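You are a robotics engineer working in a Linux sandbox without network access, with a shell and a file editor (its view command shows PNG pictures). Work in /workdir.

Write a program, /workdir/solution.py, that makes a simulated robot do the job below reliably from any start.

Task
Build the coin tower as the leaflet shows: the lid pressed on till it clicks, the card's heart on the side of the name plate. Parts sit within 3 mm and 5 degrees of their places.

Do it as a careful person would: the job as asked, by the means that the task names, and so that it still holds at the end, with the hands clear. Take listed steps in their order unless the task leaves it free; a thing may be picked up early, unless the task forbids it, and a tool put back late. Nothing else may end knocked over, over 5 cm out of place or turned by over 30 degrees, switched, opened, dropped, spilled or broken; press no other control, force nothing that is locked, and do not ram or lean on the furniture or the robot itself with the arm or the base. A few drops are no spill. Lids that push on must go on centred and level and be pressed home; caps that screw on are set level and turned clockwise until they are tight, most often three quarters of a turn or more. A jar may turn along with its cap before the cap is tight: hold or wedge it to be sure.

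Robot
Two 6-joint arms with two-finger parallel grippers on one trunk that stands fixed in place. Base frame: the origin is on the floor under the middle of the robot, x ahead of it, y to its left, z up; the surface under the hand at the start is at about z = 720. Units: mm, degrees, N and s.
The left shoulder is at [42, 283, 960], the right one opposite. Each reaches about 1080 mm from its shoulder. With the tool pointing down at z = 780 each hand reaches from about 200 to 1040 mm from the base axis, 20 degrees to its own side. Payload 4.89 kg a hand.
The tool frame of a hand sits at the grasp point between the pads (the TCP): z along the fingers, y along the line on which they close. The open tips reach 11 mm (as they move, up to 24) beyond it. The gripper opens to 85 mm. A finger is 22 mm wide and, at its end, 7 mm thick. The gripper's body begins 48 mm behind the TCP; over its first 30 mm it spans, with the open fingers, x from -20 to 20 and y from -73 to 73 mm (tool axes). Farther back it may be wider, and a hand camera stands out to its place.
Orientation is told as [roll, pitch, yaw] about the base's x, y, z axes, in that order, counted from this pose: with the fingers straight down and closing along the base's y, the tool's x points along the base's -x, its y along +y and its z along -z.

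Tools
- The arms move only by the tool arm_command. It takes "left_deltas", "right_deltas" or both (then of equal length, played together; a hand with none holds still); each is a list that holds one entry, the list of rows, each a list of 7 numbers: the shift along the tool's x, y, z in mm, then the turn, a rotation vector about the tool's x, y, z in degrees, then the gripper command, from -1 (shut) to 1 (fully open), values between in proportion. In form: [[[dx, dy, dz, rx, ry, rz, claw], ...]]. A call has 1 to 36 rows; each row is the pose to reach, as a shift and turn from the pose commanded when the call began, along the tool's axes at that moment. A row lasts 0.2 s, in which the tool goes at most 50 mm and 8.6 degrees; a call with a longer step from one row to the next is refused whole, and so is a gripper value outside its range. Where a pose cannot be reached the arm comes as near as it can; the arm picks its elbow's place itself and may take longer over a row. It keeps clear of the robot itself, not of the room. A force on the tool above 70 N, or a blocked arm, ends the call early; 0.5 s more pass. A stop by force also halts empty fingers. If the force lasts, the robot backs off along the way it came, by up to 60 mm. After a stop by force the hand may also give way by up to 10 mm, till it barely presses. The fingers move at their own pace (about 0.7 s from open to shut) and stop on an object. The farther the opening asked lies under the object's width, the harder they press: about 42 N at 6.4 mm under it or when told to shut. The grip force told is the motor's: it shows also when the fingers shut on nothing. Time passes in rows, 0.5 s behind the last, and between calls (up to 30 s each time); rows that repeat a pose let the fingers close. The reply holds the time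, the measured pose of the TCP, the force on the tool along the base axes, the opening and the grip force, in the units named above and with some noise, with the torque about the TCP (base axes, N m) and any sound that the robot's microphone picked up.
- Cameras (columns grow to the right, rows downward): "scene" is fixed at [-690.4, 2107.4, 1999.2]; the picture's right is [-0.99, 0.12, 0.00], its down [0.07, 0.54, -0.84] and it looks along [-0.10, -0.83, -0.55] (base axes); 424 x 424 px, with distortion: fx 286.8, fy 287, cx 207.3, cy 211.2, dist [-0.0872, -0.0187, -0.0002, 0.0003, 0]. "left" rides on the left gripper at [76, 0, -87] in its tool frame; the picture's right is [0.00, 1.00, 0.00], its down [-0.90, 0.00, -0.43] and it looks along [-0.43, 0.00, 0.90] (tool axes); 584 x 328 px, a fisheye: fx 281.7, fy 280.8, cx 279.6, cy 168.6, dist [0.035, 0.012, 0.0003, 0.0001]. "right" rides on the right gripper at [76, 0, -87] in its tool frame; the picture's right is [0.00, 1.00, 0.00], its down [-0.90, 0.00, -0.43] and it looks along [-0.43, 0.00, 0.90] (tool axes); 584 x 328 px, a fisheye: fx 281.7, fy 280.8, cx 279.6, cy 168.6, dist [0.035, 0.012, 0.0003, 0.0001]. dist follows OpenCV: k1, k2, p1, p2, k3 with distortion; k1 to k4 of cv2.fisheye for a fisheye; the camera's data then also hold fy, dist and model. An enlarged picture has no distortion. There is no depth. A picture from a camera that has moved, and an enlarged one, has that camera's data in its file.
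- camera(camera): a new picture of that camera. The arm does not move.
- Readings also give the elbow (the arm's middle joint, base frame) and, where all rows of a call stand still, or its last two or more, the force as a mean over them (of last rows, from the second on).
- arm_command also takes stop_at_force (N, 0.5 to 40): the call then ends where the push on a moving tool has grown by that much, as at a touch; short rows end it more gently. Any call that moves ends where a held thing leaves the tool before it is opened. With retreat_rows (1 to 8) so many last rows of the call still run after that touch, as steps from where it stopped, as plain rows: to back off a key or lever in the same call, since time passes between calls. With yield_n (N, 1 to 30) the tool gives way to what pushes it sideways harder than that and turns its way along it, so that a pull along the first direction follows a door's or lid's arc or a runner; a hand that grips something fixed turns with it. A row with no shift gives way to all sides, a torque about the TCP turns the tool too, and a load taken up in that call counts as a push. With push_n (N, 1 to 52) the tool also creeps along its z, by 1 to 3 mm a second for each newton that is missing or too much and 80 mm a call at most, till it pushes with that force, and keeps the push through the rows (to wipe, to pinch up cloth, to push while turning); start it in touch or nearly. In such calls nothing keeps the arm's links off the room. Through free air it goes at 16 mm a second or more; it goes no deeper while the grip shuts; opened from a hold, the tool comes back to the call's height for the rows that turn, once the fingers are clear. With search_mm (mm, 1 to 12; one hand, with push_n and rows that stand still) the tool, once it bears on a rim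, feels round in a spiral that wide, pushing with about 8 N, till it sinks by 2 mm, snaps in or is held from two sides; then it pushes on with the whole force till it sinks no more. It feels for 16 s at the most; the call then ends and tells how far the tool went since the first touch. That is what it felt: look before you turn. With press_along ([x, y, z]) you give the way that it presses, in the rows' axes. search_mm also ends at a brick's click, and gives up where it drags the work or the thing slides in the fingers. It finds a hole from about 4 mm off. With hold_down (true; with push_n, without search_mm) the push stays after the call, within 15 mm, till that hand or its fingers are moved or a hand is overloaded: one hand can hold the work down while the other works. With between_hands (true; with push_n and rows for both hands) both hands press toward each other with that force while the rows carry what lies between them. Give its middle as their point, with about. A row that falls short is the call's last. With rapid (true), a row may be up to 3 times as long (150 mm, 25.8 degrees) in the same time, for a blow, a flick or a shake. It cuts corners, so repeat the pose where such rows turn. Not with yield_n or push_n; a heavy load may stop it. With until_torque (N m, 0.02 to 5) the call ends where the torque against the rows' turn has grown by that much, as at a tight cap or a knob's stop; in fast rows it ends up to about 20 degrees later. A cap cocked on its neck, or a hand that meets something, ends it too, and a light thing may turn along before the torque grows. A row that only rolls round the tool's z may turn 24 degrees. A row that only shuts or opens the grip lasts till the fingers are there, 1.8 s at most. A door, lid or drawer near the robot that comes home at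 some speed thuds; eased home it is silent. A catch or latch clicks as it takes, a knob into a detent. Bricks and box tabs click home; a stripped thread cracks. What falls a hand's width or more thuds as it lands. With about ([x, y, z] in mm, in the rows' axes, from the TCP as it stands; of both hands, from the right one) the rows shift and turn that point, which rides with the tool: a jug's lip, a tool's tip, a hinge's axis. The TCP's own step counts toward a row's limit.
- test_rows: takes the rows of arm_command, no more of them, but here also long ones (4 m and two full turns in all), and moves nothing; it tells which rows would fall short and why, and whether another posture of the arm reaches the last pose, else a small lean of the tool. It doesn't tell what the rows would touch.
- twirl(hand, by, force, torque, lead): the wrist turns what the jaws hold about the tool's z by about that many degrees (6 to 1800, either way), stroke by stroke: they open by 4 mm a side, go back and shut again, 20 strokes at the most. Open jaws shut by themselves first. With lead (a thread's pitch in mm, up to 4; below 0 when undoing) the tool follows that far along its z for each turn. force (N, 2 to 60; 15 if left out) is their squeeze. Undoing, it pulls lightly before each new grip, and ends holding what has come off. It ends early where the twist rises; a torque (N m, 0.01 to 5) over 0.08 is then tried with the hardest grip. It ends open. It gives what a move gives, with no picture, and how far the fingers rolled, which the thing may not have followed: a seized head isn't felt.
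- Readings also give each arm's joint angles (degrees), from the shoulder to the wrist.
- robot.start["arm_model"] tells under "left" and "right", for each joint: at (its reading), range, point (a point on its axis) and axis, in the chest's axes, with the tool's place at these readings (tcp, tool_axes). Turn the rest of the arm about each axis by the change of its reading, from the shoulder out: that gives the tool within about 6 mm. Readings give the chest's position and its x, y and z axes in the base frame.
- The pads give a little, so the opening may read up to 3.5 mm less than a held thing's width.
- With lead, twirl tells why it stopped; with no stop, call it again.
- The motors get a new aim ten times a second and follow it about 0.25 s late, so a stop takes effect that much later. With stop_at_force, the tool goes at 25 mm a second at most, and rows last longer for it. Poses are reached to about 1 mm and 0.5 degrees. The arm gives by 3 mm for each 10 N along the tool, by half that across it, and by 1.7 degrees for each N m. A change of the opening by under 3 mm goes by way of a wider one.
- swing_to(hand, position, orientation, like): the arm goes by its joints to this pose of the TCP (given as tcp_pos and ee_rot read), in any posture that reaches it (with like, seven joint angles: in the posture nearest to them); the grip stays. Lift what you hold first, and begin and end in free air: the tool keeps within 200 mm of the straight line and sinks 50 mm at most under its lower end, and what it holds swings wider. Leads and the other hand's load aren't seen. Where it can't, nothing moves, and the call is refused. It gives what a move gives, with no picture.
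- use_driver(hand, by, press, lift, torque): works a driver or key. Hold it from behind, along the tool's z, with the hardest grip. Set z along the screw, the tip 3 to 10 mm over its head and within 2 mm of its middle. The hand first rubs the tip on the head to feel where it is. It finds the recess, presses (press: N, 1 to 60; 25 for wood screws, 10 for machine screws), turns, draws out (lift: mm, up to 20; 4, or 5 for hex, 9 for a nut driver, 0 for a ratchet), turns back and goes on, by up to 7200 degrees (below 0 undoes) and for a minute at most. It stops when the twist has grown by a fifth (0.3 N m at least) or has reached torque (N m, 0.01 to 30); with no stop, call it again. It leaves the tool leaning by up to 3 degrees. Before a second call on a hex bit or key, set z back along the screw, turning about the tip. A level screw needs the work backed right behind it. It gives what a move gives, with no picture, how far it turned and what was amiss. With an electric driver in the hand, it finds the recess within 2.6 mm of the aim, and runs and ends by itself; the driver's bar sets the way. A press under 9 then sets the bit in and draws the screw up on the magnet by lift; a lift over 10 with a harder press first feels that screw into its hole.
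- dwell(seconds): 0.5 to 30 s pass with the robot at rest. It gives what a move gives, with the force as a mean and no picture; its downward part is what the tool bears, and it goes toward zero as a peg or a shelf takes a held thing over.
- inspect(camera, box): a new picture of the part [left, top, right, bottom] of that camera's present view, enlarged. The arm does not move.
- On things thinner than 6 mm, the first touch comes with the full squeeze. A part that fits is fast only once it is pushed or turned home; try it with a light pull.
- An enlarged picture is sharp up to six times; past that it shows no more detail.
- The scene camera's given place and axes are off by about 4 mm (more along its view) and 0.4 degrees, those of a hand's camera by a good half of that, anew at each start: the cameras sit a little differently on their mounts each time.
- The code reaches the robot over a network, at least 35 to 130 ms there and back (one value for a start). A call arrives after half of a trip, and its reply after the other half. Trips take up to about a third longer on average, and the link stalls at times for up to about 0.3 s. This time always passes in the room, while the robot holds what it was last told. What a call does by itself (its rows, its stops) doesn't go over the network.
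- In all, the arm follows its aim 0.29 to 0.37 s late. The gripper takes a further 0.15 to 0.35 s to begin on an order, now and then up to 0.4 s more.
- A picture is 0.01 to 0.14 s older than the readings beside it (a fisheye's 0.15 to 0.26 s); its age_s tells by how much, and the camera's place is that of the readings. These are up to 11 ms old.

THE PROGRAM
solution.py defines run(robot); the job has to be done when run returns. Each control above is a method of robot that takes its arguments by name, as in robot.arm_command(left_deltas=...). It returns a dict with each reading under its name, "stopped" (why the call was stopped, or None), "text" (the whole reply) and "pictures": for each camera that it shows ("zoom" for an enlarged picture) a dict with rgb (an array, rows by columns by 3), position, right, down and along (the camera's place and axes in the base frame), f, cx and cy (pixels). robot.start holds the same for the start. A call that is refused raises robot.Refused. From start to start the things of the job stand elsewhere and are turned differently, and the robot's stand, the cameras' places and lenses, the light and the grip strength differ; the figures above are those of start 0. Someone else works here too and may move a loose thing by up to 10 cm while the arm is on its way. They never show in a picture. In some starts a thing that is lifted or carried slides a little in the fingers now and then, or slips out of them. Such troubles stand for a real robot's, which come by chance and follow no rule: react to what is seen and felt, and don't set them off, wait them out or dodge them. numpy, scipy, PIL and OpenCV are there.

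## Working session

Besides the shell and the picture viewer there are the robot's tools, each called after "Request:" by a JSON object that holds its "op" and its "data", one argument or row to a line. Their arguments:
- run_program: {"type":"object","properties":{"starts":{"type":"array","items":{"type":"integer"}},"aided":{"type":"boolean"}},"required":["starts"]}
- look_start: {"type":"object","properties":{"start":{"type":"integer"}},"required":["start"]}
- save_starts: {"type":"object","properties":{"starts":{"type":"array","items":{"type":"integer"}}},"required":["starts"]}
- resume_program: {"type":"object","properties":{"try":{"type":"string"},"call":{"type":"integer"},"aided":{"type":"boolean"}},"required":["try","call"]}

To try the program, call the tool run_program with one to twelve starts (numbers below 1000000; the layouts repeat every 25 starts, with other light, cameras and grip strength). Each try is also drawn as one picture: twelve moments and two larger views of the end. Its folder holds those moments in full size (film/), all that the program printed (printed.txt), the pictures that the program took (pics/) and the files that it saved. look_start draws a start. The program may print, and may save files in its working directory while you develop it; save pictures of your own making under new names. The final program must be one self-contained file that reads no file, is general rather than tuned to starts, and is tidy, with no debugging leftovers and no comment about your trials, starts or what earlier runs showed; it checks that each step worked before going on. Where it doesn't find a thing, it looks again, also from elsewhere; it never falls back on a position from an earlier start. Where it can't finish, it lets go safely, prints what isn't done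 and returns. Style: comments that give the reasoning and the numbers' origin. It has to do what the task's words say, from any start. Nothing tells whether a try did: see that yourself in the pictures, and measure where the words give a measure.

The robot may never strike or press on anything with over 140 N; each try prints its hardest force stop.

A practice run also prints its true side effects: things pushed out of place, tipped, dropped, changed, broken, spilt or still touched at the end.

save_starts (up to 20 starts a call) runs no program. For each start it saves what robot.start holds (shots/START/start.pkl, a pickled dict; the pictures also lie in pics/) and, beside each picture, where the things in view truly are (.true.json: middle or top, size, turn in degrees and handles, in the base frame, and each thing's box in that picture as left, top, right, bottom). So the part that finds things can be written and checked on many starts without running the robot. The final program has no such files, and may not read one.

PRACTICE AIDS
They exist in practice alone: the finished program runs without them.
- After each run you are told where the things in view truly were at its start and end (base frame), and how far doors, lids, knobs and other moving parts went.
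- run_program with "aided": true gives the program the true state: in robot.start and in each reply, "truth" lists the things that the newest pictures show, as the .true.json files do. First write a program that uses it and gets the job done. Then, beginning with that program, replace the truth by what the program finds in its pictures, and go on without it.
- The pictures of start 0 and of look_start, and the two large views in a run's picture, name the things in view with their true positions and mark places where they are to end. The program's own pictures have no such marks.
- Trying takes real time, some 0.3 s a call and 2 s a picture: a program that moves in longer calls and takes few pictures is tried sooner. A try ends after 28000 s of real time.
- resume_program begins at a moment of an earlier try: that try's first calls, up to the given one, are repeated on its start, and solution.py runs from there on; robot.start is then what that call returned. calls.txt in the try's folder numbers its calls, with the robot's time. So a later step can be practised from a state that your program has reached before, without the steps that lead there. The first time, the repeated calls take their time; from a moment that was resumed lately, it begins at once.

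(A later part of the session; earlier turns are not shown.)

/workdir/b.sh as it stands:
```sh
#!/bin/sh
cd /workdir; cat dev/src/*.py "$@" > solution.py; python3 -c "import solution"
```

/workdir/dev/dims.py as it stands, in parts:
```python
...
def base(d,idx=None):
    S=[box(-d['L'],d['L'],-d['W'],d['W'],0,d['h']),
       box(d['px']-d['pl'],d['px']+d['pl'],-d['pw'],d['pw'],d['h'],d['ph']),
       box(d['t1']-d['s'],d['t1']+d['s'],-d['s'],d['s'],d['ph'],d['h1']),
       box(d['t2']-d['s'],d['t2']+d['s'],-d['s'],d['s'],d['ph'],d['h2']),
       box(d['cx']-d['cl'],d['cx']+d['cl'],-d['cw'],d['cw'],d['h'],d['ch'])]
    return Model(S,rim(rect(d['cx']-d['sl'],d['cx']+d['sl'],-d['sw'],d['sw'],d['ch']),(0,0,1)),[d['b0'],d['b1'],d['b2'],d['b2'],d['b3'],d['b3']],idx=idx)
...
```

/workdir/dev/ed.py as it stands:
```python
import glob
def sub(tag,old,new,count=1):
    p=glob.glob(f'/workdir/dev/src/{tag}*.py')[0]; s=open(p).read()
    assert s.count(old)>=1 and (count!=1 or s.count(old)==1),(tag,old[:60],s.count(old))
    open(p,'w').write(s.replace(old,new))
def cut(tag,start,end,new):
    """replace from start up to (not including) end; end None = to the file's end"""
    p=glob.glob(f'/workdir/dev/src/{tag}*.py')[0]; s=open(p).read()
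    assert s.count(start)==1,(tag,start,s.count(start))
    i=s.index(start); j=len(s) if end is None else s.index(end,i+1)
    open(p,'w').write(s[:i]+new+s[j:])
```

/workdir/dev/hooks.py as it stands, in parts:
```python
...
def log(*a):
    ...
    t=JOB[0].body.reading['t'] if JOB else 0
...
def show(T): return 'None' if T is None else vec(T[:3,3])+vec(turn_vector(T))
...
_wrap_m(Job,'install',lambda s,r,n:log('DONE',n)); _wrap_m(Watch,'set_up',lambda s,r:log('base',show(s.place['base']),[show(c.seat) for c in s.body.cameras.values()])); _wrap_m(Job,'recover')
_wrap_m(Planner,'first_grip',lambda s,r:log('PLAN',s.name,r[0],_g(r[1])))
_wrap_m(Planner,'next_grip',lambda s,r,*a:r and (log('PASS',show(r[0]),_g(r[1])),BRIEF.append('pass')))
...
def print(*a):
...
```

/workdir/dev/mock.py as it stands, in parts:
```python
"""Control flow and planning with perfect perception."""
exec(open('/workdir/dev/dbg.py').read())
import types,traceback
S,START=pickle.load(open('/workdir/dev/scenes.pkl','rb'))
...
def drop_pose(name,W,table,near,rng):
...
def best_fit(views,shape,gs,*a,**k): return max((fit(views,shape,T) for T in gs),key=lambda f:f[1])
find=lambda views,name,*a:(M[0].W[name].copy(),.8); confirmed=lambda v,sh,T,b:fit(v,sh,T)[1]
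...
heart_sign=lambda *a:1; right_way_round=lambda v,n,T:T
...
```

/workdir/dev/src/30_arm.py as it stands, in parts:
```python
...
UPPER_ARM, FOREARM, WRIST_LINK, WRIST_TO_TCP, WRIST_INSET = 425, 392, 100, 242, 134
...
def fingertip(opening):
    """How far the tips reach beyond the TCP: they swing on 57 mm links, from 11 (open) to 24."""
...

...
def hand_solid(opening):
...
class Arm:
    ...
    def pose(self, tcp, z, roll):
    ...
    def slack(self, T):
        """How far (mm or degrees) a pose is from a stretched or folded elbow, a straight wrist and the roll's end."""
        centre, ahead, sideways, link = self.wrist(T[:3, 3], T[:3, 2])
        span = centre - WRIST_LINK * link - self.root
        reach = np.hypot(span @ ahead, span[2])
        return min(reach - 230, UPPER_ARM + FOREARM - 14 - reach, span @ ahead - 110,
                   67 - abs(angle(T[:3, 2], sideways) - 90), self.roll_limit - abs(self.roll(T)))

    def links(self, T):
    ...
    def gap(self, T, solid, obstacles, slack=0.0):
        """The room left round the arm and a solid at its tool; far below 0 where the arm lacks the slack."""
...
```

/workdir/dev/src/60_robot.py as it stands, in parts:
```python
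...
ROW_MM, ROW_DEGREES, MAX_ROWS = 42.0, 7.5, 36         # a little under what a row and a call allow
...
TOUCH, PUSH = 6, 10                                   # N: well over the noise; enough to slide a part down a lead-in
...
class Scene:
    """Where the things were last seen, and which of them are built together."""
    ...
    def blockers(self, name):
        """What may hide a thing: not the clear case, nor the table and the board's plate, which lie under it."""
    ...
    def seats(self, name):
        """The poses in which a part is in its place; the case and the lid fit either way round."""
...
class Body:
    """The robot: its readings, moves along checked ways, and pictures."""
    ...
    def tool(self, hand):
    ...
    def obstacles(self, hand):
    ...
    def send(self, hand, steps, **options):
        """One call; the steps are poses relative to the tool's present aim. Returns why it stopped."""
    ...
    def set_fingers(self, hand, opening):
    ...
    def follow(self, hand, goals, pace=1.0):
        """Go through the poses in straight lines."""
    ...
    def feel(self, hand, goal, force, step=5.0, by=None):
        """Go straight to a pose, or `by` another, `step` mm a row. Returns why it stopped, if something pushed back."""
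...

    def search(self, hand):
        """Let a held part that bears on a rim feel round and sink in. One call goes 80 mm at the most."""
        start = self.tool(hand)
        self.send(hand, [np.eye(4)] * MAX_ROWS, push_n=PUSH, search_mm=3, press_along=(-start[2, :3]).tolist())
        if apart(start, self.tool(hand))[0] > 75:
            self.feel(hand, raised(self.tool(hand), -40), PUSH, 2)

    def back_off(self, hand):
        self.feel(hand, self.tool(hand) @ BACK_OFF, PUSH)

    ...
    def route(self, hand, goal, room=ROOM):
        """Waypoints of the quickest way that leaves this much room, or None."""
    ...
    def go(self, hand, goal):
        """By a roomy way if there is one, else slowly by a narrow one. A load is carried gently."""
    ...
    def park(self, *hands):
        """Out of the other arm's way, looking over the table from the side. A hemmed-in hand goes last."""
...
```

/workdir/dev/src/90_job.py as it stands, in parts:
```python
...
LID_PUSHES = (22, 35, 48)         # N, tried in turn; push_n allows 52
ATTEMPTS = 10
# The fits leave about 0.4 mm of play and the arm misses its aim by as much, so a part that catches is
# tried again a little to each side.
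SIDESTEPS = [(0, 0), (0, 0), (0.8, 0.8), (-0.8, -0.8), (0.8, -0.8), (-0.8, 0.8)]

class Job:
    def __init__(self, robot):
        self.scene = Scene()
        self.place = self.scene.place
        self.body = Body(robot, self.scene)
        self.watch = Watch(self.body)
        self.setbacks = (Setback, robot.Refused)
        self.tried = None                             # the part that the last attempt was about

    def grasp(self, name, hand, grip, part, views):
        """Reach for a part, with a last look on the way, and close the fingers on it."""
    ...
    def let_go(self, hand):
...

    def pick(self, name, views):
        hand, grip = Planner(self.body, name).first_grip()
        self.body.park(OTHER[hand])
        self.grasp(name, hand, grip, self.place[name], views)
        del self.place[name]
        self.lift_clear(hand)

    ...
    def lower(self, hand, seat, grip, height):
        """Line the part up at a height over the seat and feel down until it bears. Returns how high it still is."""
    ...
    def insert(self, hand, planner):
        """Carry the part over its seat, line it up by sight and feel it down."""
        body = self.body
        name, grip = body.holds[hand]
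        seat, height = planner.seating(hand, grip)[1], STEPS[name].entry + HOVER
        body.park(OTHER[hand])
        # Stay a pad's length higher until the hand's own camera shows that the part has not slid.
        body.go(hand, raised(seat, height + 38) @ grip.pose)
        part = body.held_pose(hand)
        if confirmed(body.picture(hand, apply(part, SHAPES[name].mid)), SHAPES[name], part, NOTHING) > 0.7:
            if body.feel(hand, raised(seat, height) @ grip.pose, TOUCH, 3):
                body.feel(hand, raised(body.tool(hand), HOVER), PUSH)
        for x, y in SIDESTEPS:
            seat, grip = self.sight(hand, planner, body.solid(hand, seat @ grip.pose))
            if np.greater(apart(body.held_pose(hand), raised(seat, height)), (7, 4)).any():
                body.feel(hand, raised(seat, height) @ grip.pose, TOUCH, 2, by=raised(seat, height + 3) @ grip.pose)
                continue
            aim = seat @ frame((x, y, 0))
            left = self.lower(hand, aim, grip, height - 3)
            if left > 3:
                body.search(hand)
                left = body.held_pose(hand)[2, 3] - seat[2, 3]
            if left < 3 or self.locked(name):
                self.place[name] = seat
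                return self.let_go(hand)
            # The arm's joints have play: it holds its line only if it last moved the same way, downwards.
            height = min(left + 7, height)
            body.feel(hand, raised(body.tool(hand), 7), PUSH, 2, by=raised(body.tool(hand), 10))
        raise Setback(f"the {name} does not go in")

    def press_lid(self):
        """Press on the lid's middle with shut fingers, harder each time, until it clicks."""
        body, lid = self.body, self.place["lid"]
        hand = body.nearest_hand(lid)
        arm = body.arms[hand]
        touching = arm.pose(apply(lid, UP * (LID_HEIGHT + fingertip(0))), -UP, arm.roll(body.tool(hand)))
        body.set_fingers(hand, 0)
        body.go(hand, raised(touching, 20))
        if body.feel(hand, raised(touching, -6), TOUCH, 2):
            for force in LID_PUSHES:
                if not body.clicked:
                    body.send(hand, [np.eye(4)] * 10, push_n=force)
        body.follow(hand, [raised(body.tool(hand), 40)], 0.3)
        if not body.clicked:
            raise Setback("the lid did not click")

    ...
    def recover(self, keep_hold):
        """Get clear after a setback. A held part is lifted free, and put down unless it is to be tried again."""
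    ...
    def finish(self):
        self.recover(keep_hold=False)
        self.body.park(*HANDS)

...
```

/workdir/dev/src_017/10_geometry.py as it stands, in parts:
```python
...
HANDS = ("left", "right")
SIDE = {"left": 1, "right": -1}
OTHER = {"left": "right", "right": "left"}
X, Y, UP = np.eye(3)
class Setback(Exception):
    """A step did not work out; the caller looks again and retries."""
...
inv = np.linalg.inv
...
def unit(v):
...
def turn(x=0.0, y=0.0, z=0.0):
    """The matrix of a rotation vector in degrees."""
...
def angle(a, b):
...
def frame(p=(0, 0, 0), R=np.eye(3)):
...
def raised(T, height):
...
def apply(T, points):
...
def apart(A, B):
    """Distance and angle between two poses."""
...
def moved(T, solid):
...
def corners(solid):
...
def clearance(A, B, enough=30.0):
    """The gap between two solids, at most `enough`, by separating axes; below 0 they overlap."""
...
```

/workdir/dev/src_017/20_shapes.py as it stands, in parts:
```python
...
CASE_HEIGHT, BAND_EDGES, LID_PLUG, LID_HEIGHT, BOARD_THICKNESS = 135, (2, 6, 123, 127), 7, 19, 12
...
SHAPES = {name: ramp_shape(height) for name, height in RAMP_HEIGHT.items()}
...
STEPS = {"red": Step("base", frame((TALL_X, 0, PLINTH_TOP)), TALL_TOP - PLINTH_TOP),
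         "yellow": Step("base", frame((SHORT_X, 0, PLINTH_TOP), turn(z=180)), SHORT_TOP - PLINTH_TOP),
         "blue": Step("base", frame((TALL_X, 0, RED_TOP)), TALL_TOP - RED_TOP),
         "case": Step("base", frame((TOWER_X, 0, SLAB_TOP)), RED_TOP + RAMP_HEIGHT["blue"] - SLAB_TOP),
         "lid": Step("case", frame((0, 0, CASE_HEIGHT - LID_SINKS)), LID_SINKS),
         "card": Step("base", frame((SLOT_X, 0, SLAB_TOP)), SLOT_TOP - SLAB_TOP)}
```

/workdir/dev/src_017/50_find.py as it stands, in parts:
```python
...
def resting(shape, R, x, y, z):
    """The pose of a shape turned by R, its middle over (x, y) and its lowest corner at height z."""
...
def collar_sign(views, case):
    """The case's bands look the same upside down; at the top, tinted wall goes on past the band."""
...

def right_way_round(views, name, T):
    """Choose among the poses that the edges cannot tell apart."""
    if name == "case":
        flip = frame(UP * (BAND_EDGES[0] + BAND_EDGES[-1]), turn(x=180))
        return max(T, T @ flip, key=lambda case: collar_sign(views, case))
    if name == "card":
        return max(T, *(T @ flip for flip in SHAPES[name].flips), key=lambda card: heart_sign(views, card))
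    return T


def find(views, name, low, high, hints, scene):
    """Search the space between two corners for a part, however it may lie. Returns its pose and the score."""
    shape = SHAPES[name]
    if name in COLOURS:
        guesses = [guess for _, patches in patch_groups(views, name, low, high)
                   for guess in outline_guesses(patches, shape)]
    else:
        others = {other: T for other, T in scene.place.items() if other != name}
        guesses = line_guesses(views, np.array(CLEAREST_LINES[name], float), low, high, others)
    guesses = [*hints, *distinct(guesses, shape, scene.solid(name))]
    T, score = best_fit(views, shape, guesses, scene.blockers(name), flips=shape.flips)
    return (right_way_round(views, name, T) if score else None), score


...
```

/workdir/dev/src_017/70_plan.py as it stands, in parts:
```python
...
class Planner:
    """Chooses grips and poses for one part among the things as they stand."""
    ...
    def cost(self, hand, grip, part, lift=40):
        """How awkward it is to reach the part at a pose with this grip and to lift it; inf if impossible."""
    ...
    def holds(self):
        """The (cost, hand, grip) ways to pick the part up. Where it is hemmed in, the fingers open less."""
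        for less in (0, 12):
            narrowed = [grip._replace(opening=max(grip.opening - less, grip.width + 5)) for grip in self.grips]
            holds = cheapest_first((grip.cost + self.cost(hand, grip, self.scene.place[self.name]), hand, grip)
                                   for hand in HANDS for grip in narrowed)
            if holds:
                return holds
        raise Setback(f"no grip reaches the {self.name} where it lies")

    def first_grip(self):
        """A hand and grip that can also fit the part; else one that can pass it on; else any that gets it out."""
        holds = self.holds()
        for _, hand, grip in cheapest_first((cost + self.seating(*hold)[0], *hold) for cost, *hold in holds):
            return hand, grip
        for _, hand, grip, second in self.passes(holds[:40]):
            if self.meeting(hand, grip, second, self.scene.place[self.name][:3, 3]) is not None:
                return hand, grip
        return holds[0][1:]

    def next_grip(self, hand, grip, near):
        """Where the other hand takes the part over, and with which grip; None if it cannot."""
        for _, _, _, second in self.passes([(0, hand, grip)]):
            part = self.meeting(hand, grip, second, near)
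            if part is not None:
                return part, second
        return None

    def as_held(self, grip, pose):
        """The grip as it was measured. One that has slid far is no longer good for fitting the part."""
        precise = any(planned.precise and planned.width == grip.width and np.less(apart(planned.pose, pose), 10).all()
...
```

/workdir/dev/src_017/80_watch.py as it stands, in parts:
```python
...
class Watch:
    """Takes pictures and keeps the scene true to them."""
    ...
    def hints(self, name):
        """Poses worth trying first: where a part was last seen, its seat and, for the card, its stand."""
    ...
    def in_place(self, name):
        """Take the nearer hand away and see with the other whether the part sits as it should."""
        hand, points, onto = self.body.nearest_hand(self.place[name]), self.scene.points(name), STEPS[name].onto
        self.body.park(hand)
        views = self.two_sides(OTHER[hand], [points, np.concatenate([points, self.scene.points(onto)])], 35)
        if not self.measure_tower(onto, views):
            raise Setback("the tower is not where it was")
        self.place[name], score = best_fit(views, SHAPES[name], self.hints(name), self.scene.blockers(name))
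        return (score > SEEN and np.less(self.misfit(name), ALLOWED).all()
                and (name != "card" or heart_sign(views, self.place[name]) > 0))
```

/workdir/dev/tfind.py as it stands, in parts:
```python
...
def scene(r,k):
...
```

```bash
cd /workdir; awk '/^700/{f=1} /DONE lid/{f=0} f' runs/018_start104/log.txt | grep -v 'take_stock\|set_fingers\|grasp' | cut -c1-150; python3 dev/rp.py 018_start104 v71,76,81,86 480 4
```

```text
700   back_off:feel r  w64.5 F[0.5 -0.1 0.8] 
720 #70 measure_tower:best_fit base v86-89 0.57  d [0.0 -0.1 -0.4][0.0 0.0 -0.1] 0s
720 #71 in_place:best_fit case v86-89 0.67  d [0.5 0.4 0.2][-0.1 0.0 180.0] 0s
720    collar [58.7 -65.7]
720 MISFIT case [0.9 0.2] True
720 DONE case
735 #75 locate:find lid v92-93 0.84 [761.4 -84.9 731.9][0.6 -0.5 -114.0] d [0.5 0.4 0.2][-0.6 2.7 179.9] 1s
735 PLAN lid right w48 [0.0 0.0 34.3][0.0 180.0 0.0] P
752 #77 confirmed lid [94] 0.97
760   lift_clear:feel r  w47.9 F[-0.3 0.3 -1.0] 
766 #78 confirmed lid [95] 0.91
770   insert:feel r rel[0.7 0.4 16.4][0.2 0.0 0.2] w47.9 F[-0.1 0.2 -0.4] 
787 #79 measure_held:best_fit lid v96-100 0.76  d [-0.3 0.3 -0.3][-0.8 0.1 -0.2] 3s
787 #80 measure_tower:best_fit case v96-100 0.74  d [0.2 0.4 0.4][-0.0 -0.0 -0.0] 0s
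787    collar [40.1 -29.2]
794   lower:feel r rel[-0.0 0.3 0.2][-0.1 -0.2 -0.1] w47.9 F[-0.7 0.7 0.9] row 13 (right hand): FORCE
800   back_off:feel r  w68.2 F[-0.5 0.8 -0.1] 
807   press_lid:feel r  w0.0 F[-0.1 0.1 1.0] row 15 (right hand): FORCE
809   install:press_lid r  w0.0 F[-2.9 -2.2 18.8]  heard: snap
839 #81 measure_tower:best_fit case v101-104 0.68  d [-0.6 0.7 -0.6][0.0 -0.0 -0.8] 0s
839    collar [-2.7 -25.1]
839 #82 in_place:best_fit lid v101-104 0.75  d [-0.7 -0.8 -0.5][-0.7 0.6 0.5] 0s
839 MISFIT lid [1.5 1.6] True
```

View /tmp/o.png

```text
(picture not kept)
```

```bash
cd /workdir/dev; grep -c detours src/60*.py; cat > /tmp/e.py <<'E'
import sys; sys.path.insert(0,'/workdir/dev')
from ed import *
# wrist bend limit
sub('30','''        return min(reach - 230, UPPER_ARM + FOREARM - 14 - reach, span @ ahead - 110,
                   67 - abs(angle(T[:3, 2], sideways) - 90), self.roll_limit - abs(self.roll(T)))
''','''        bend = angle(T[:3, 2], self.side * sideways)  # under about 33 degrees the hand nears its own forearm
        return min(reach - 230, UPPER_ARM + FOREARM - 14 - reach, span @ ahead - 110,
                   bend - 38, 157 - bend, self.roll_limit - abs(self.roll(T)))
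''')
# which way round
cut('50','def right_way_round(views, name, T):','def find(','''def right_way_round(views, name, T, ground=None):
    """Choose among the poses that the edges cannot tell apart.

    The case's tint shows only against plain ground, so it is not judged in the air. Where it stands on one
    end, the wrong pose lies 6 mm over or in the ground, and that outweighs the tint.
    """
    if name == "case" and ground is not None:
        flip = frame(UP * (BAND_EDGES[0] + BAND_EDGES[-1]), turn(x=180))
        return max(T, T @ flip, key=lambda case: collar_sign(views, case)
                   - 10 * abs(clearance(moved(case, SHAPES[name].solid), ground)))
    if name == "card":
        return max(T, *(T @ flip for flip in SHAPES[name].flips), key=lambda card: heart_sign(views, card))
    return T


''')
sub('50','right_way_round(views, name, T) if score','right_way_round(views, name, T, scene.solid(name)) if score')
sub('80','''        self.place[name], score = best_fit(views, SHAPES[name], self.hints(name), self.scene.blockers(name))
''','''        guesses = [raised(T, height) for T in self.hints(name) for height in (0, 6)]      # it may have caught on the way
        self.place[name], score = best_fit(views, SHAPES[name], guesses, self.scene.blockers(name))
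''')
# pressing
cut('60','    def search(self, hand):','    def back_off(','''    def press(self, hand, force, rows=10, shift=(0, 0, 0), **options):
        """Push straight down with this force, while the hand stands or goes sideways by the shift."""
        R = self.tool(hand)[:3, :3]
        steps = [frame(share * R.T @ shift) for share in np.linspace(0, 1, rows)]
        self.send(hand, steps, push_n=force, press_along=(R.T @ -UP).tolist(), **options)

    def search(self, hand):
        """Let a held part that bears on a rim feel round and sink in. One call goes 80 mm at the most."""
        start = self.tool(hand)
        self.press(hand, PUSH, MAX_ROWS, search_mm=3)
        if apart(start, self.tool(hand))[0] > 75:
            self.feel(hand, raised(self.tool(hand), -40), PUSH, 2)

    def touch(self, hand, T):
        """Come down with shut fingers onto something that they should meet at this pose. Tells whether they did."""
        self.set_fingers(hand, 0)
        self.go(hand, raised(T, 20))
        return self.feel(hand, raised(T, -8), TOUCH, 2)

''')
cut('90','        touching = arm.pose(','        if not body.clicked:\n            raise','''        top = apply(lid, UP * (LID_HEIGHT + fingertip(0)))
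        if body.touch(hand, arm.pose(top, -UP, arm.roll(body.tool(hand)))):
            for force in LID_PUSHES:
                if not body.clicked:
                    body.press(hand, force)
        body.follow(hand, [raised(body.tool(hand), 40)], 0.3)
''')
# insertion
cut('90','# The fits leave about 0.4 mm','\n\nclass Job','')
sub('90','for x, y in SIDESTEPS:','for _ in range(4):')
sub('90','''            aim = seat @ frame((x, y, 0))
            left = self.lower(hand, aim, grip, height - 3)
            if left > 3:
''','''            left = self.lower(hand, seat, grip, height - 3)
            if left > 3:                              # the fits leave 0.4 mm of play, less than the arm may miss by
''')
sub('90','''        raise Setback(f"the {name} does not go in")''','''        self.recover(keep_hold=False)
        raise Setback(f"the {name} does not go in")''')
# dragging
sub('70','''            if holds:
                return holds
        raise Setback(f"no grip reaches the {self.name} where it lies")
''','''            if holds:
                break
        return holds

    def drag(self):
        """A hand, its pose with shut fingers on top of the part, and the shift that draws the part into the open."""
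        solid, fingers = moved(self.scene.place[self.name], SHAPES[self.name].solid), hand_solid(0)
        tops = corners(self.obstacles).reshape(-1, 8, 3)[..., 2].max(1)
        walls = self.obstacles[tops > corners(solid)[:, 2].min() + 5]
        middle, inwards = solid[0, 0], unit(self.scene.place["board"][:3, 3] - solid[0, 0])
        shifts = [40 * turn(z=azimuth)[:, 0] for azimuth in range(0, 360, 15)]
        shifts.sort(key=lambda shift: -shift @ inwards / 4
                    - sum(clearance(moved(frame(share * shift), solid), walls, 60) for share in (0.25, 0.5, 1)))
        leans = [-UP] + [turn(z=azimuth) @ turn(y=tilt) @ -UP for tilt in (20, 40) for azimuth in range(0, 360, 45)]
        hands = sorted(HANDS, key=lambda hand: -SIDE[hand] * middle[1])
        for shift, z, hand, roll in itertools.product(shifts[:8], leans, hands, (0, 45, -45, 90, -90, 135, -135)):
            T = self.arms[hand].pose(middle - fingertip(0) * z, z, roll)
            while clearance(moved(T, fingers), solid) < 0:
                T = raised(T, 2)
            way = (raised(T, 20), T, frame(shift / 2) @ T, frame(shift) @ T)
            if all(self.arms[hand].gap(P, fingers, walls) > 3 for P in way):
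                return hand, T, shift
        raise Setback(f"no hand reaches the {self.name} where it lies")
''')
sub('70','''    def first_grip(self):
        """A hand and grip that can also fit the part; else one that can pass it on; else any that gets it out."""
        holds = self.holds()
''','''    def first_grip(self, holds):
        """A hand and grip that can also fit the part; else one that can pass it on; else any that gets it out."""
''')
cut('90','    def pick(self, name, views):','        body.park(OTHER' if 0 else '        self.body.park(OTHER[hand])\n        self.grasp','''    def drag_free(self, planner):
        """Draw a part that no grip reaches into the open: the pads hold it better than the table does."""
        body = self.body
        hand, T, shift = planner.drag()
        body.park(OTHER[hand])
        if body.touch(hand, T):
            body.press(hand, TOUCH, 16, shift)
        body.feel(hand, raised(body.tool(hand), 40), PUSH)

    def pick(self, name, views):
        planner = Planner(self.body, name)
        holds = planner.holds()
        if not holds:
            self.drag_free(planner)
            raise Setback(f"the {name} had to be drawn into the open first")
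        hand, grip = planner.first_grip(holds)
''')
E
python3 /tmp/e.py; sed -n '/def drag_free/,/def lift_clear/p' src/90*.py
cat > hem.py <<'E'

# practice only: set parts down gently in awkward places, and misjudge the case once
HEM=dict(yellow=1,lid=1,card=1); WRONG=[1]; RNG=[]
_insert=Job.insert
def insert(self,hand,planner):
    body=self.body; name,grip=body.holds[hand]
    if not RNG: RNG.append(np.random.default_rng(int(body.robot.start['pictures']['left']['rgb'].sum())))
    if name=='card' and HEM.pop(name,0):
        sh=SHAPES[name]; base=self.place['base']
        for k in range(300):
            rng=RNG[0]; s=rng.choice([-1,1]); yaw=rng.choice([90,-90]); tilt=rng.choice([-1,1])*rng.uniform(55,75)
            T=base@resting(sh,turn(z=yaw)@turn(x=tilt),rng.uniform(0,90),s*(45+40+rng.uniform(2,7)),2)
            if clearance(moved(T,sh.solid),planner.obstacles)>0 and body.route(hand,raised(T,30)@grip.pose,6) and planner.cost(hand,grip,T)<np.inf:
                body.go(hand,raised(T,30)@grip.pose); body.feel(hand,T@grip.pose,TOUCH); self.let_go(hand); raise Setback('hem')
    return _insert(self,hand,planner)
Job.insert=insert
_holds=Planner.holds
def holds(self): return [] if self.name!='card' and HEM.pop(self.name,0) else _holds(self)
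Planner.holds=holds
_locate=Watch.locate
def locate(self,name):
    V=_locate(self,name)
    if name=='case' and WRONG and abs(self.place[name][2,2])<.5: WRONG.pop(); self.place[name]=self.place[name]@frame(UP*129,turn(x=180)); log('WRONG')
    return V
Watch.locate=locate
E
export OMP_NUM_THREADS=1 OPENBLAS_NUM_THREADS=1; (timeout 560 python3 mock.py > /tmp/m1.txt 2>&1 &) ; timeout 560 python3 mock.py 130 146 > /tmp/m2.txt 2>&1; cat /tmp/m1.txt /tmp/m2.txt
```

```text
2
    def drag_free(self, planner):
        """Draw a part that no grip reaches into the open: the pads hold it better than the table does."""
        body = self.body
        hand, T, shift = planner.drag()
        body.park(OTHER[hand])
        if body.touch(hand, T):
            body.press(hand, TOUCH, 16, shift)
        body.feel(hand, raised(body.tool(hand), 40), PUSH)

    def pick(self, name, views):
        planner = Planner(self.body, name)
        holds = planner.holds()
        if not holds:
            self.drag_free(planner)
            raise Setback(f"the {name} had to be drawn into the open first")
        hand, grip = planner.first_grip(holds)
        self.body.park(OTHER[hand])
        self.grasp(name, hand, grip, self.place[name], views)
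        del self.place[name]
        self.lift_clear(hand)

    def lift_clear(self, hand):
0 None 0 t528 pics 102 cpu 14
1 None 0 t589 pics 106 cpu 17
2 None 0 t532 pics 102 cpu 15
3 None 0 t533 pics 102 cpu 15
4 None 0 t641 pics 110 cpu 18
7 None 0 t580 pics 106 cpu 15
8 None 0 t604 pics 106 cpu 17
9 None 0 t616 pics 110 cpu 17
14 None 0 t617 pics 106 cpu 15
15 None 0 t628 pics 110 cpu 17
17 None 0 t584 pics 106 cpu 15
18 None 0 t656 pics 110 cpu 17
16 of 16
```

```bash
cd /workdir/dev; cat > tdrag.py <<'E'
from mock import *
rng=np.random.default_rng(int(sys.argv[1])); tally=collections.Counter()
for k in range(int(sys.argv[2])):
    s=list(S)[k%12]; name=['card','lid','case','card','blue'][k%5]; table,pl=S[s]; sc=Scene(); sc.table=table; sc.place=dict(pl)
    for n in STEPS:
        if n==name: break
        sc.place[n]=sc.seats(n)[0]
    a,b=pl[name][:3,3],sc.seats(name)[0][:3,3]; near=a+(b-a)*rng.uniform(0,1)+rng.normal(0,40,3)
    sc.place[name]=drop_pose(name,sc.place,table,near,rng); body=Body(types.SimpleNamespace(start=START),sc); first=inv(pl['base'])@sc.place[name]
    for d in range(5):
        p=Planner(body,name)
        if p.holds(): break
        try: h,T,shift=p.drag()
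        except Setback: d='none%d'%d; break
        sc.place[name]=frame(shift)@sc.place[name]
    tally[name,d]+=1
    if d not in(0,1): print(s,name,d,show(first),show(inv(pl['base'])@sc.place[name]),flush=True)
print(sorted(tally.items(),key=str))
E
export OMP_NUM_THREADS=1 OPENBLAS_NUM_THREADS=1; (timeout 560 python3 tdrag.py 1 300 > /tmp/m1.txt 2>&1 &) ; timeout 560 python3 tdrag.py 2 300 > /tmp/m2.txt 2>&1; sleep 15; cat /tmp/m1.txt /tmp/m2.txt
```

```text
[(('blue', 0), 58), (('blue', 1), 2), (('card', 0), 107), (('card', 1), 13), (('case', 0), 60), (('lid', 0), 57), (('lid', 1), 3)]
2 card 2 [175.3 -25.5   2. ] [  90.     0.  -169.9] [ 185.8 -104.1    2. ] [  90.     0.  -169.9]
7 blue 4 [-38.5  70.2  -0. ] [   0.     0.  -118.9] [-78.5  70.2  -0. ] [   0.     0.  -118.9]
[(('blue', 0), 58), (('blue', 1), 1), (('blue', 4), 1), (('card', 0), 109), (('card', 1), 10), (('card', 2), 1), (('case', 0), 60), (('lid', 0), 54), (('lid', 1), 6)]
```

```bash
cd /workdir; ./b.sh dev/hooks.py dev/hem.py
```

```text
(no output)
```

Request:
{"op": "run_program", "data": {
  "starts": [109,115,118,112,113]
}}

```text
start 109: the program ran to its end; ended at 94 s after 30 calls; force stops 0; side effects: none; picture: runs/019_start109/film.png
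truly, at the start (base frame, mm): red coin ramp middle [501.0, 17.0, 742.0], turned -65.0 degrees; yellow coin ramp middle [497.0, -329.0, 735.0], turned -62.0 degrees; blue coin ramp middle [722.0, 130.0, 762.0], turned -55.0 degrees; clear case middle [535.0, 337.0, 742.0], turned -169.0 degrees; heart card middle [700.0, -295.0, 782.0], turned -84.0 degrees; slotted lid middle [732.0, -54.0, 741.0], turned 143.0 degrees; coin tower base middle [605.0, -60.0, 798.0], turned -90.0 degrees; grey job board middle [670.0, -60.0, 736.0], turned -90.0 degrees
truly, at the end (base frame, mm): red coin ramp middle [501.0, 17.0, 742.0], turned -65.0 degrees; yellow coin ramp middle [497.0, -329.0, 735.0], turned -62.0 degrees; blue coin ramp middle [722.0, 130.0, 762.0], turned -55.0 degrees; clear case middle [535.0, 337.0, 742.0], turned -169.0 degrees; heart card middle [700.0, -295.0, 782.0], turned -84.0 degrees; slotted lid middle [732.0, -54.0, 741.0], turned 143.0 degrees; coin tower base middle [605.0, -60.0, 798.0], turned -90.0 degrees; grey job board middle [670.0, -60.0, 736.0], turned -90.0 degrees; coin tower leaflet middle [949.0, 4.0, 853.0], turned -96.0 degrees
CRASH TypeError('<lambda>() takes 2 positional arguments but 3 were given')
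 cpu 20

start 115: the program ran to its end; ended at 141 s after 42 calls; force stops 0; side effects: none; picture: runs/019_start115/film.png
truly, at the start (base frame, mm): red coin ramp middle [527.0, 117.0, 754.0], turned -162.0 degrees; yellow coin ramp middle [427.0, -243.0, 750.0], turned 115.0 degrees; blue coin ramp middle [687.0, 100.0, 762.0], turned -19.0 degrees; clear case middle [399.0, 213.0, 742.0], turned -89.0 degrees; heart card middle [650.0, -295.0, 782.0], turned -84.0 degrees; slotted lid middle [672.0, -169.0, 741.0], turned 96.0 degrees; grey job board middle [620.0, -60.0, 736.0], turned -90.0 degrees; coin tower base middle [555.0, -60.0, 798.0], turned -90.0 degrees; coin tower leaflet middle [888.0, 44.0, 853.0], turned -92.0 degrees
truly, at the end (base frame, mm): red coin ramp middle [527.0, 117.0, 754.0], turned -162.0 degrees; yellow coin ramp middle [427.0, -243.0, 750.0], turned 115.0 degrees; blue coin ramp middle [687.0, 100.0, 762.0], turned -19.0 degrees; clear case middle [399.0, 213.0, 742.0], turned -89.0 degrees; heart card middle [650.0, -295.0, 782.0], turned -84.0 degrees; slotted lid middle [672.0, -169.0, 741.0], turned 96.0 degrees; coin tower base middle [555.0, -60.0, 798.0], turned -90.0 degrees; grey job board middle [620.0, -60.0, 736.0], turned -90.0 degrees; coin tower leaflet middle [888.0, 44.0, 853.0], turned -92.0 degrees
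CRASH TypeError('<lambda>() takes 2 positional arguments but 3 were given')
 cpu 24

start 118: the program ran to its end; ended at 90 s after 30 calls; force stops 0; side effects: none; picture: runs/019_start118/film.png
truly, at the start (base frame, mm): red coin ramp middle [486.0, 364.0, 735.0], turned 93.0 degrees; yellow coin ramp middle [600.0, -114.0, 769.0], turned -68.0 degrees; blue coin ramp middle [716.0, 289.0, 762.0], turned 122.0 degrees; clear case middle [414.0, 125.0, 742.0], turned -113.0 degrees; heart card middle [700.0, -145.0, 782.0], turned -84.0 degrees; slotted lid middle [738.0, 99.0, 741.0], turned 103.0 degrees; coin tower base middle [605.0, 90.0, 798.0], turned -90.0 degrees; grey job board middle [670.0, 90.0, 736.0], turned -90.0 degrees
truly, at the end (base frame, mm): red coin ramp middle [486.0, 364.0, 735.0], turned 93.0 degrees; yellow coin ramp middle [600.0, -114.0, 769.0], turned -68.0 degrees; blue coin ramp middle [716.0, 289.0, 762.0], turned 122.0 degrees; clear case middle [414.0, 125.0, 742.0], turned -113.0 degrees; heart card middle [700.0, -145.0, 782.0], turned -84.0 degrees; slotted lid middle [738.0, 99.0, 741.0], turned 103.0 degrees; coin tower base middle [605.0, 90.0, 798.0], turned -90.0 degrees; grey job board middle [670.0, 90.0, 736.0], turned -90.0 degrees; brown mailer front wall middle [405.0, 525.0, 521.0], turned to 0.0 degrees (shut 90.0, open 0.0); brown mailer middle [500.0, 525.0, 521.0], turned -90.0 degrees
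truly, parts that move: brown mailer front wall turns from 90 (shut) to 0 (open) degrees: 0 at the start, 0 to 0 on the way, 0 at the end
CRASH TypeError('<lambda>() takes 2 positional arguments but 3 were given')
 cpu 20

start 112: the program ran to its end; ended at 94 s after 30 calls; force stops 0; side effects: none; picture: runs/019_start112/film.png
truly, at the start (base frame, mm): red coin ramp middle [558.0, 245.0, 754.0], turned 169.0 degrees; yellow coin ramp middle [506.0, -168.0, 757.0], turned -76.0 degrees; blue coin ramp middle [763.0, 112.0, 762.0], turned -173.0 degrees; clear case middle [734.0, 353.0, 799.0], turned -147.0 degrees; heart card middle [700.0, -145.0, 782.0], turned -84.0 degrees; slotted lid middle [755.0, -1.0, 741.0], turned -111.0 degrees; coin tower base middle [605.0, 90.0, 798.0], turned -90.0 degrees; grey job board middle [670.0, 90.0, 736.0], turned -90.0 degrees; coin tower leaflet middle [930.0, 181.0, 853.0], turned -86.0 degrees
truly, at the end (base frame, mm): red coin ramp middle [558.0, 245.0, 754.0], turned 169.0 degrees; yellow coin ramp middle [506.0, -168.0, 757.0], turned -76.0 degrees; blue coin ramp middle [763.0, 112.0, 762.0], turned -173.0 degrees; clear case middle [734.0, 353.0, 799.0], turned -147.0 degrees; heart card middle [700.0, -145.0, 782.0], turned -84.0 degrees; slotted lid middle [755.0, -1.0, 741.0], turned -111.0 degrees; coin tower base middle [605.0, 90.0, 798.0], turned -90.0 degrees; grey job board middle [670.0, 90.0, 736.0], turned -90.0 degrees; coin tower leaflet middle [930.0, 181.0, 853.0], turned -86.0 degrees; brown mailer right inner wall middle [500.0, 311.0, 521.0], turned to 0.0 degrees (shut 90.0, open 0.0)
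truly, parts that move: brown mailer right inner wall turns from 90 (shut) to 0 (open) degrees: 0 at the start, 0 to 0 on the way, 0 at the end; brown mailer right outer wall turns from 90 (shut) to 0 (open) degrees: -0 at the start, -0 to -0 on the way, -0 at the end; brown mailer right front ear turns from 90 (shut) to 0 (open) degrees: -0 at the start, -0 to -0 on the way, -0 at the end
CRASH TypeError('<lambda>() takes 2 positional arguments but 3 were given')
 cpu 20

start 113: the program ran to its end; ended at 91 s after 30 calls; force stops 0; side effects: none; picture: runs/019_start113/film.png
truly, at the start (base frame, mm): red coin ramp middle [681.0, 211.0, 754.0], turned 77.0 degrees; yellow coin ramp middle [649.0, -338.0, 769.0], turned 69.0 degrees; blue coin ramp middle [479.0, 226.0, 762.0], turned -18.0 degrees; clear case middle [379.0, -26.0, 787.0], turned 111.0 degrees; heart card middle [600.0, -295.0, 782.0], turned -84.0 degrees; slotted lid middle [626.0, -101.0, 741.0], turned -84.0 degrees; coin tower leaflet middle [831.0, -64.0, 853.0], turned -92.0 degrees; grey job board middle [570.0, -60.0, 736.0], turned -90.0 degrees; coin tower base middle [505.0, -60.0, 798.0], turned -90.0 degrees
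truly, at the end (base frame, mm): red coin ramp middle [681.0, 211.0, 754.0], turned 77.0 degrees; yellow coin ramp middle [649.0, -338.0, 769.0], turned 69.0 degrees; blue coin ramp middle [479.0, 226.0, 762.0], turned -18.0 degrees; clear case middle [379.0, -26.0, 787.0], turned 111.0 degrees; heart card middle [600.0, -295.0, 782.0], turned -84.0 degrees; slotted lid middle [626.0, -101.0, 741.0], turned -84.0 degrees; grey job board middle [570.0, -60.0, 736.0], turned -90.0 degrees; coin tower base middle [505.0, -60.0, 798.0], turned -90.0 degrees; coin tower leaflet middle [831.0, -64.0, 853.0], turned -92.0 degrees
CRASH TypeError('<lambda>() takes 2 positional arguments but 3 were given')
 cpu 19
```

```bash
cd /workdir; sed -i "s/'first_grip',lambda s,r:/'first_grip',lambda s,r,*a:/" dev/hooks.py; echo "_wrap_m(Planner,'drag',lambda s,r:log('DRAG',r[0],show(r[1]),vec(r[2])))" >> dev/hooks.py; ./b.sh dev/hooks.py dev/hem.py; cut -c1-150 runs/019_start115/log.txt | head -22
```

```text
66 #0 set_up:best_fit board v0-3 0.53  d [-0.6 -1.6 -0.0][-0.0 -0.0 0.1] 0s
66 #1 find_leaflet:best_fit leaflet v0-3 0.79  d [3.4 -6.7 -0.7][-0.0 -0.0 6.8] 0s
66 #2 search:find red v0-3 0.71 [548.2 122.8 731.9][-0.0 -0.2 -162.1] d [-89.7 -6.9 -29.6][0.1 -0.1 -72.1] 1s
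66 #3 search:find yellow v0-3 0.74 [464.6 -241.2 728.0][1.6 -90.0 4.4] d [-186.3 90.7 -33.5][-67.4 -69.8 -65.1] 1s
66 #4 search:find blue v0-3 0.78 [666.2 105.6 731.6][-0.1 0.0 -18.5] d [-72.4 111.0 -74.8][-0.1 -0.0 71.5] 1s
66 #5 search:find case v0-3 0.36 [558.2 -11.4 764.3][-2.4 -1.3 89.8] d [0.6 3.0 10.8][-1.1 -3.7 179.8] 6s
66    collar [16.5 -19.3]
66 #6 search:find lid v0-3 0.75 [671.7 -170.5 732.0][-1.2 0.8 -84.2] d  2s
66 #7 search:find card v0-3 0.77 [650.1 -295.6 732.5][0.4 0.1 -84.1] d [168.8 94.8 -21.0][0.2 0.4 5.9] 2s
66 base [555.2 -60.9 731.5][0.0 0.0 -90.0] ['[-0.8 1.9 -2.0][0.1 0.1 -0.1]', '[0.5 0.8 -2.2][-0.3 -0.2 0.2]']
66 #8 take_stock:fit base v12-13 0.75  d [0.5 -0.0 -0.5][-0.2 -0.0 -0.0] 0s
66 #9 take_stock:fit red v12-13 0.72  d [0.0 0.2 -0.5][0.4 0.0 -0.2] 0s
66 #10 take_stock:fit yellow v12-13 0.73  d [-0.5 0.0 0.2][0.4 -0.1 -0.7] 0s
66 #11 take_stock:fit blue v12-13 0.80  d [0.1 -0.1 -0.5][0.1 0.1 0.4] 0s
66 #12 take_stock:fit lid v12-13 0.83  d [0.3 0.4 -0.3][1.4 0.1 -0.1] 0s
66 #13 take_stock:fit card v12-13 0.72  d [8.7 -3.8 2.0][-1.9 -3.4 -0.3] 0s
128 #14 search:find case v14-17 0.63 [466.5 212.8 740.8][-68.9 -70.1 70.0] d [-223.7 -88.6 -12.7][-1.0 126.9 -126.7] 4s
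128    collar [50.9 18.1]
141 #15 locate:find red v18-19 0.86 [548.1 123.3 731.7][0.1 0.1 -162.1] d [-0.1 -0.5 -0.2][-0.2 0.1 -0.0] 1s
141 Traceback (most recent call last):
  File "solution.py", line 1780, in run
    try: _run(robot)
```

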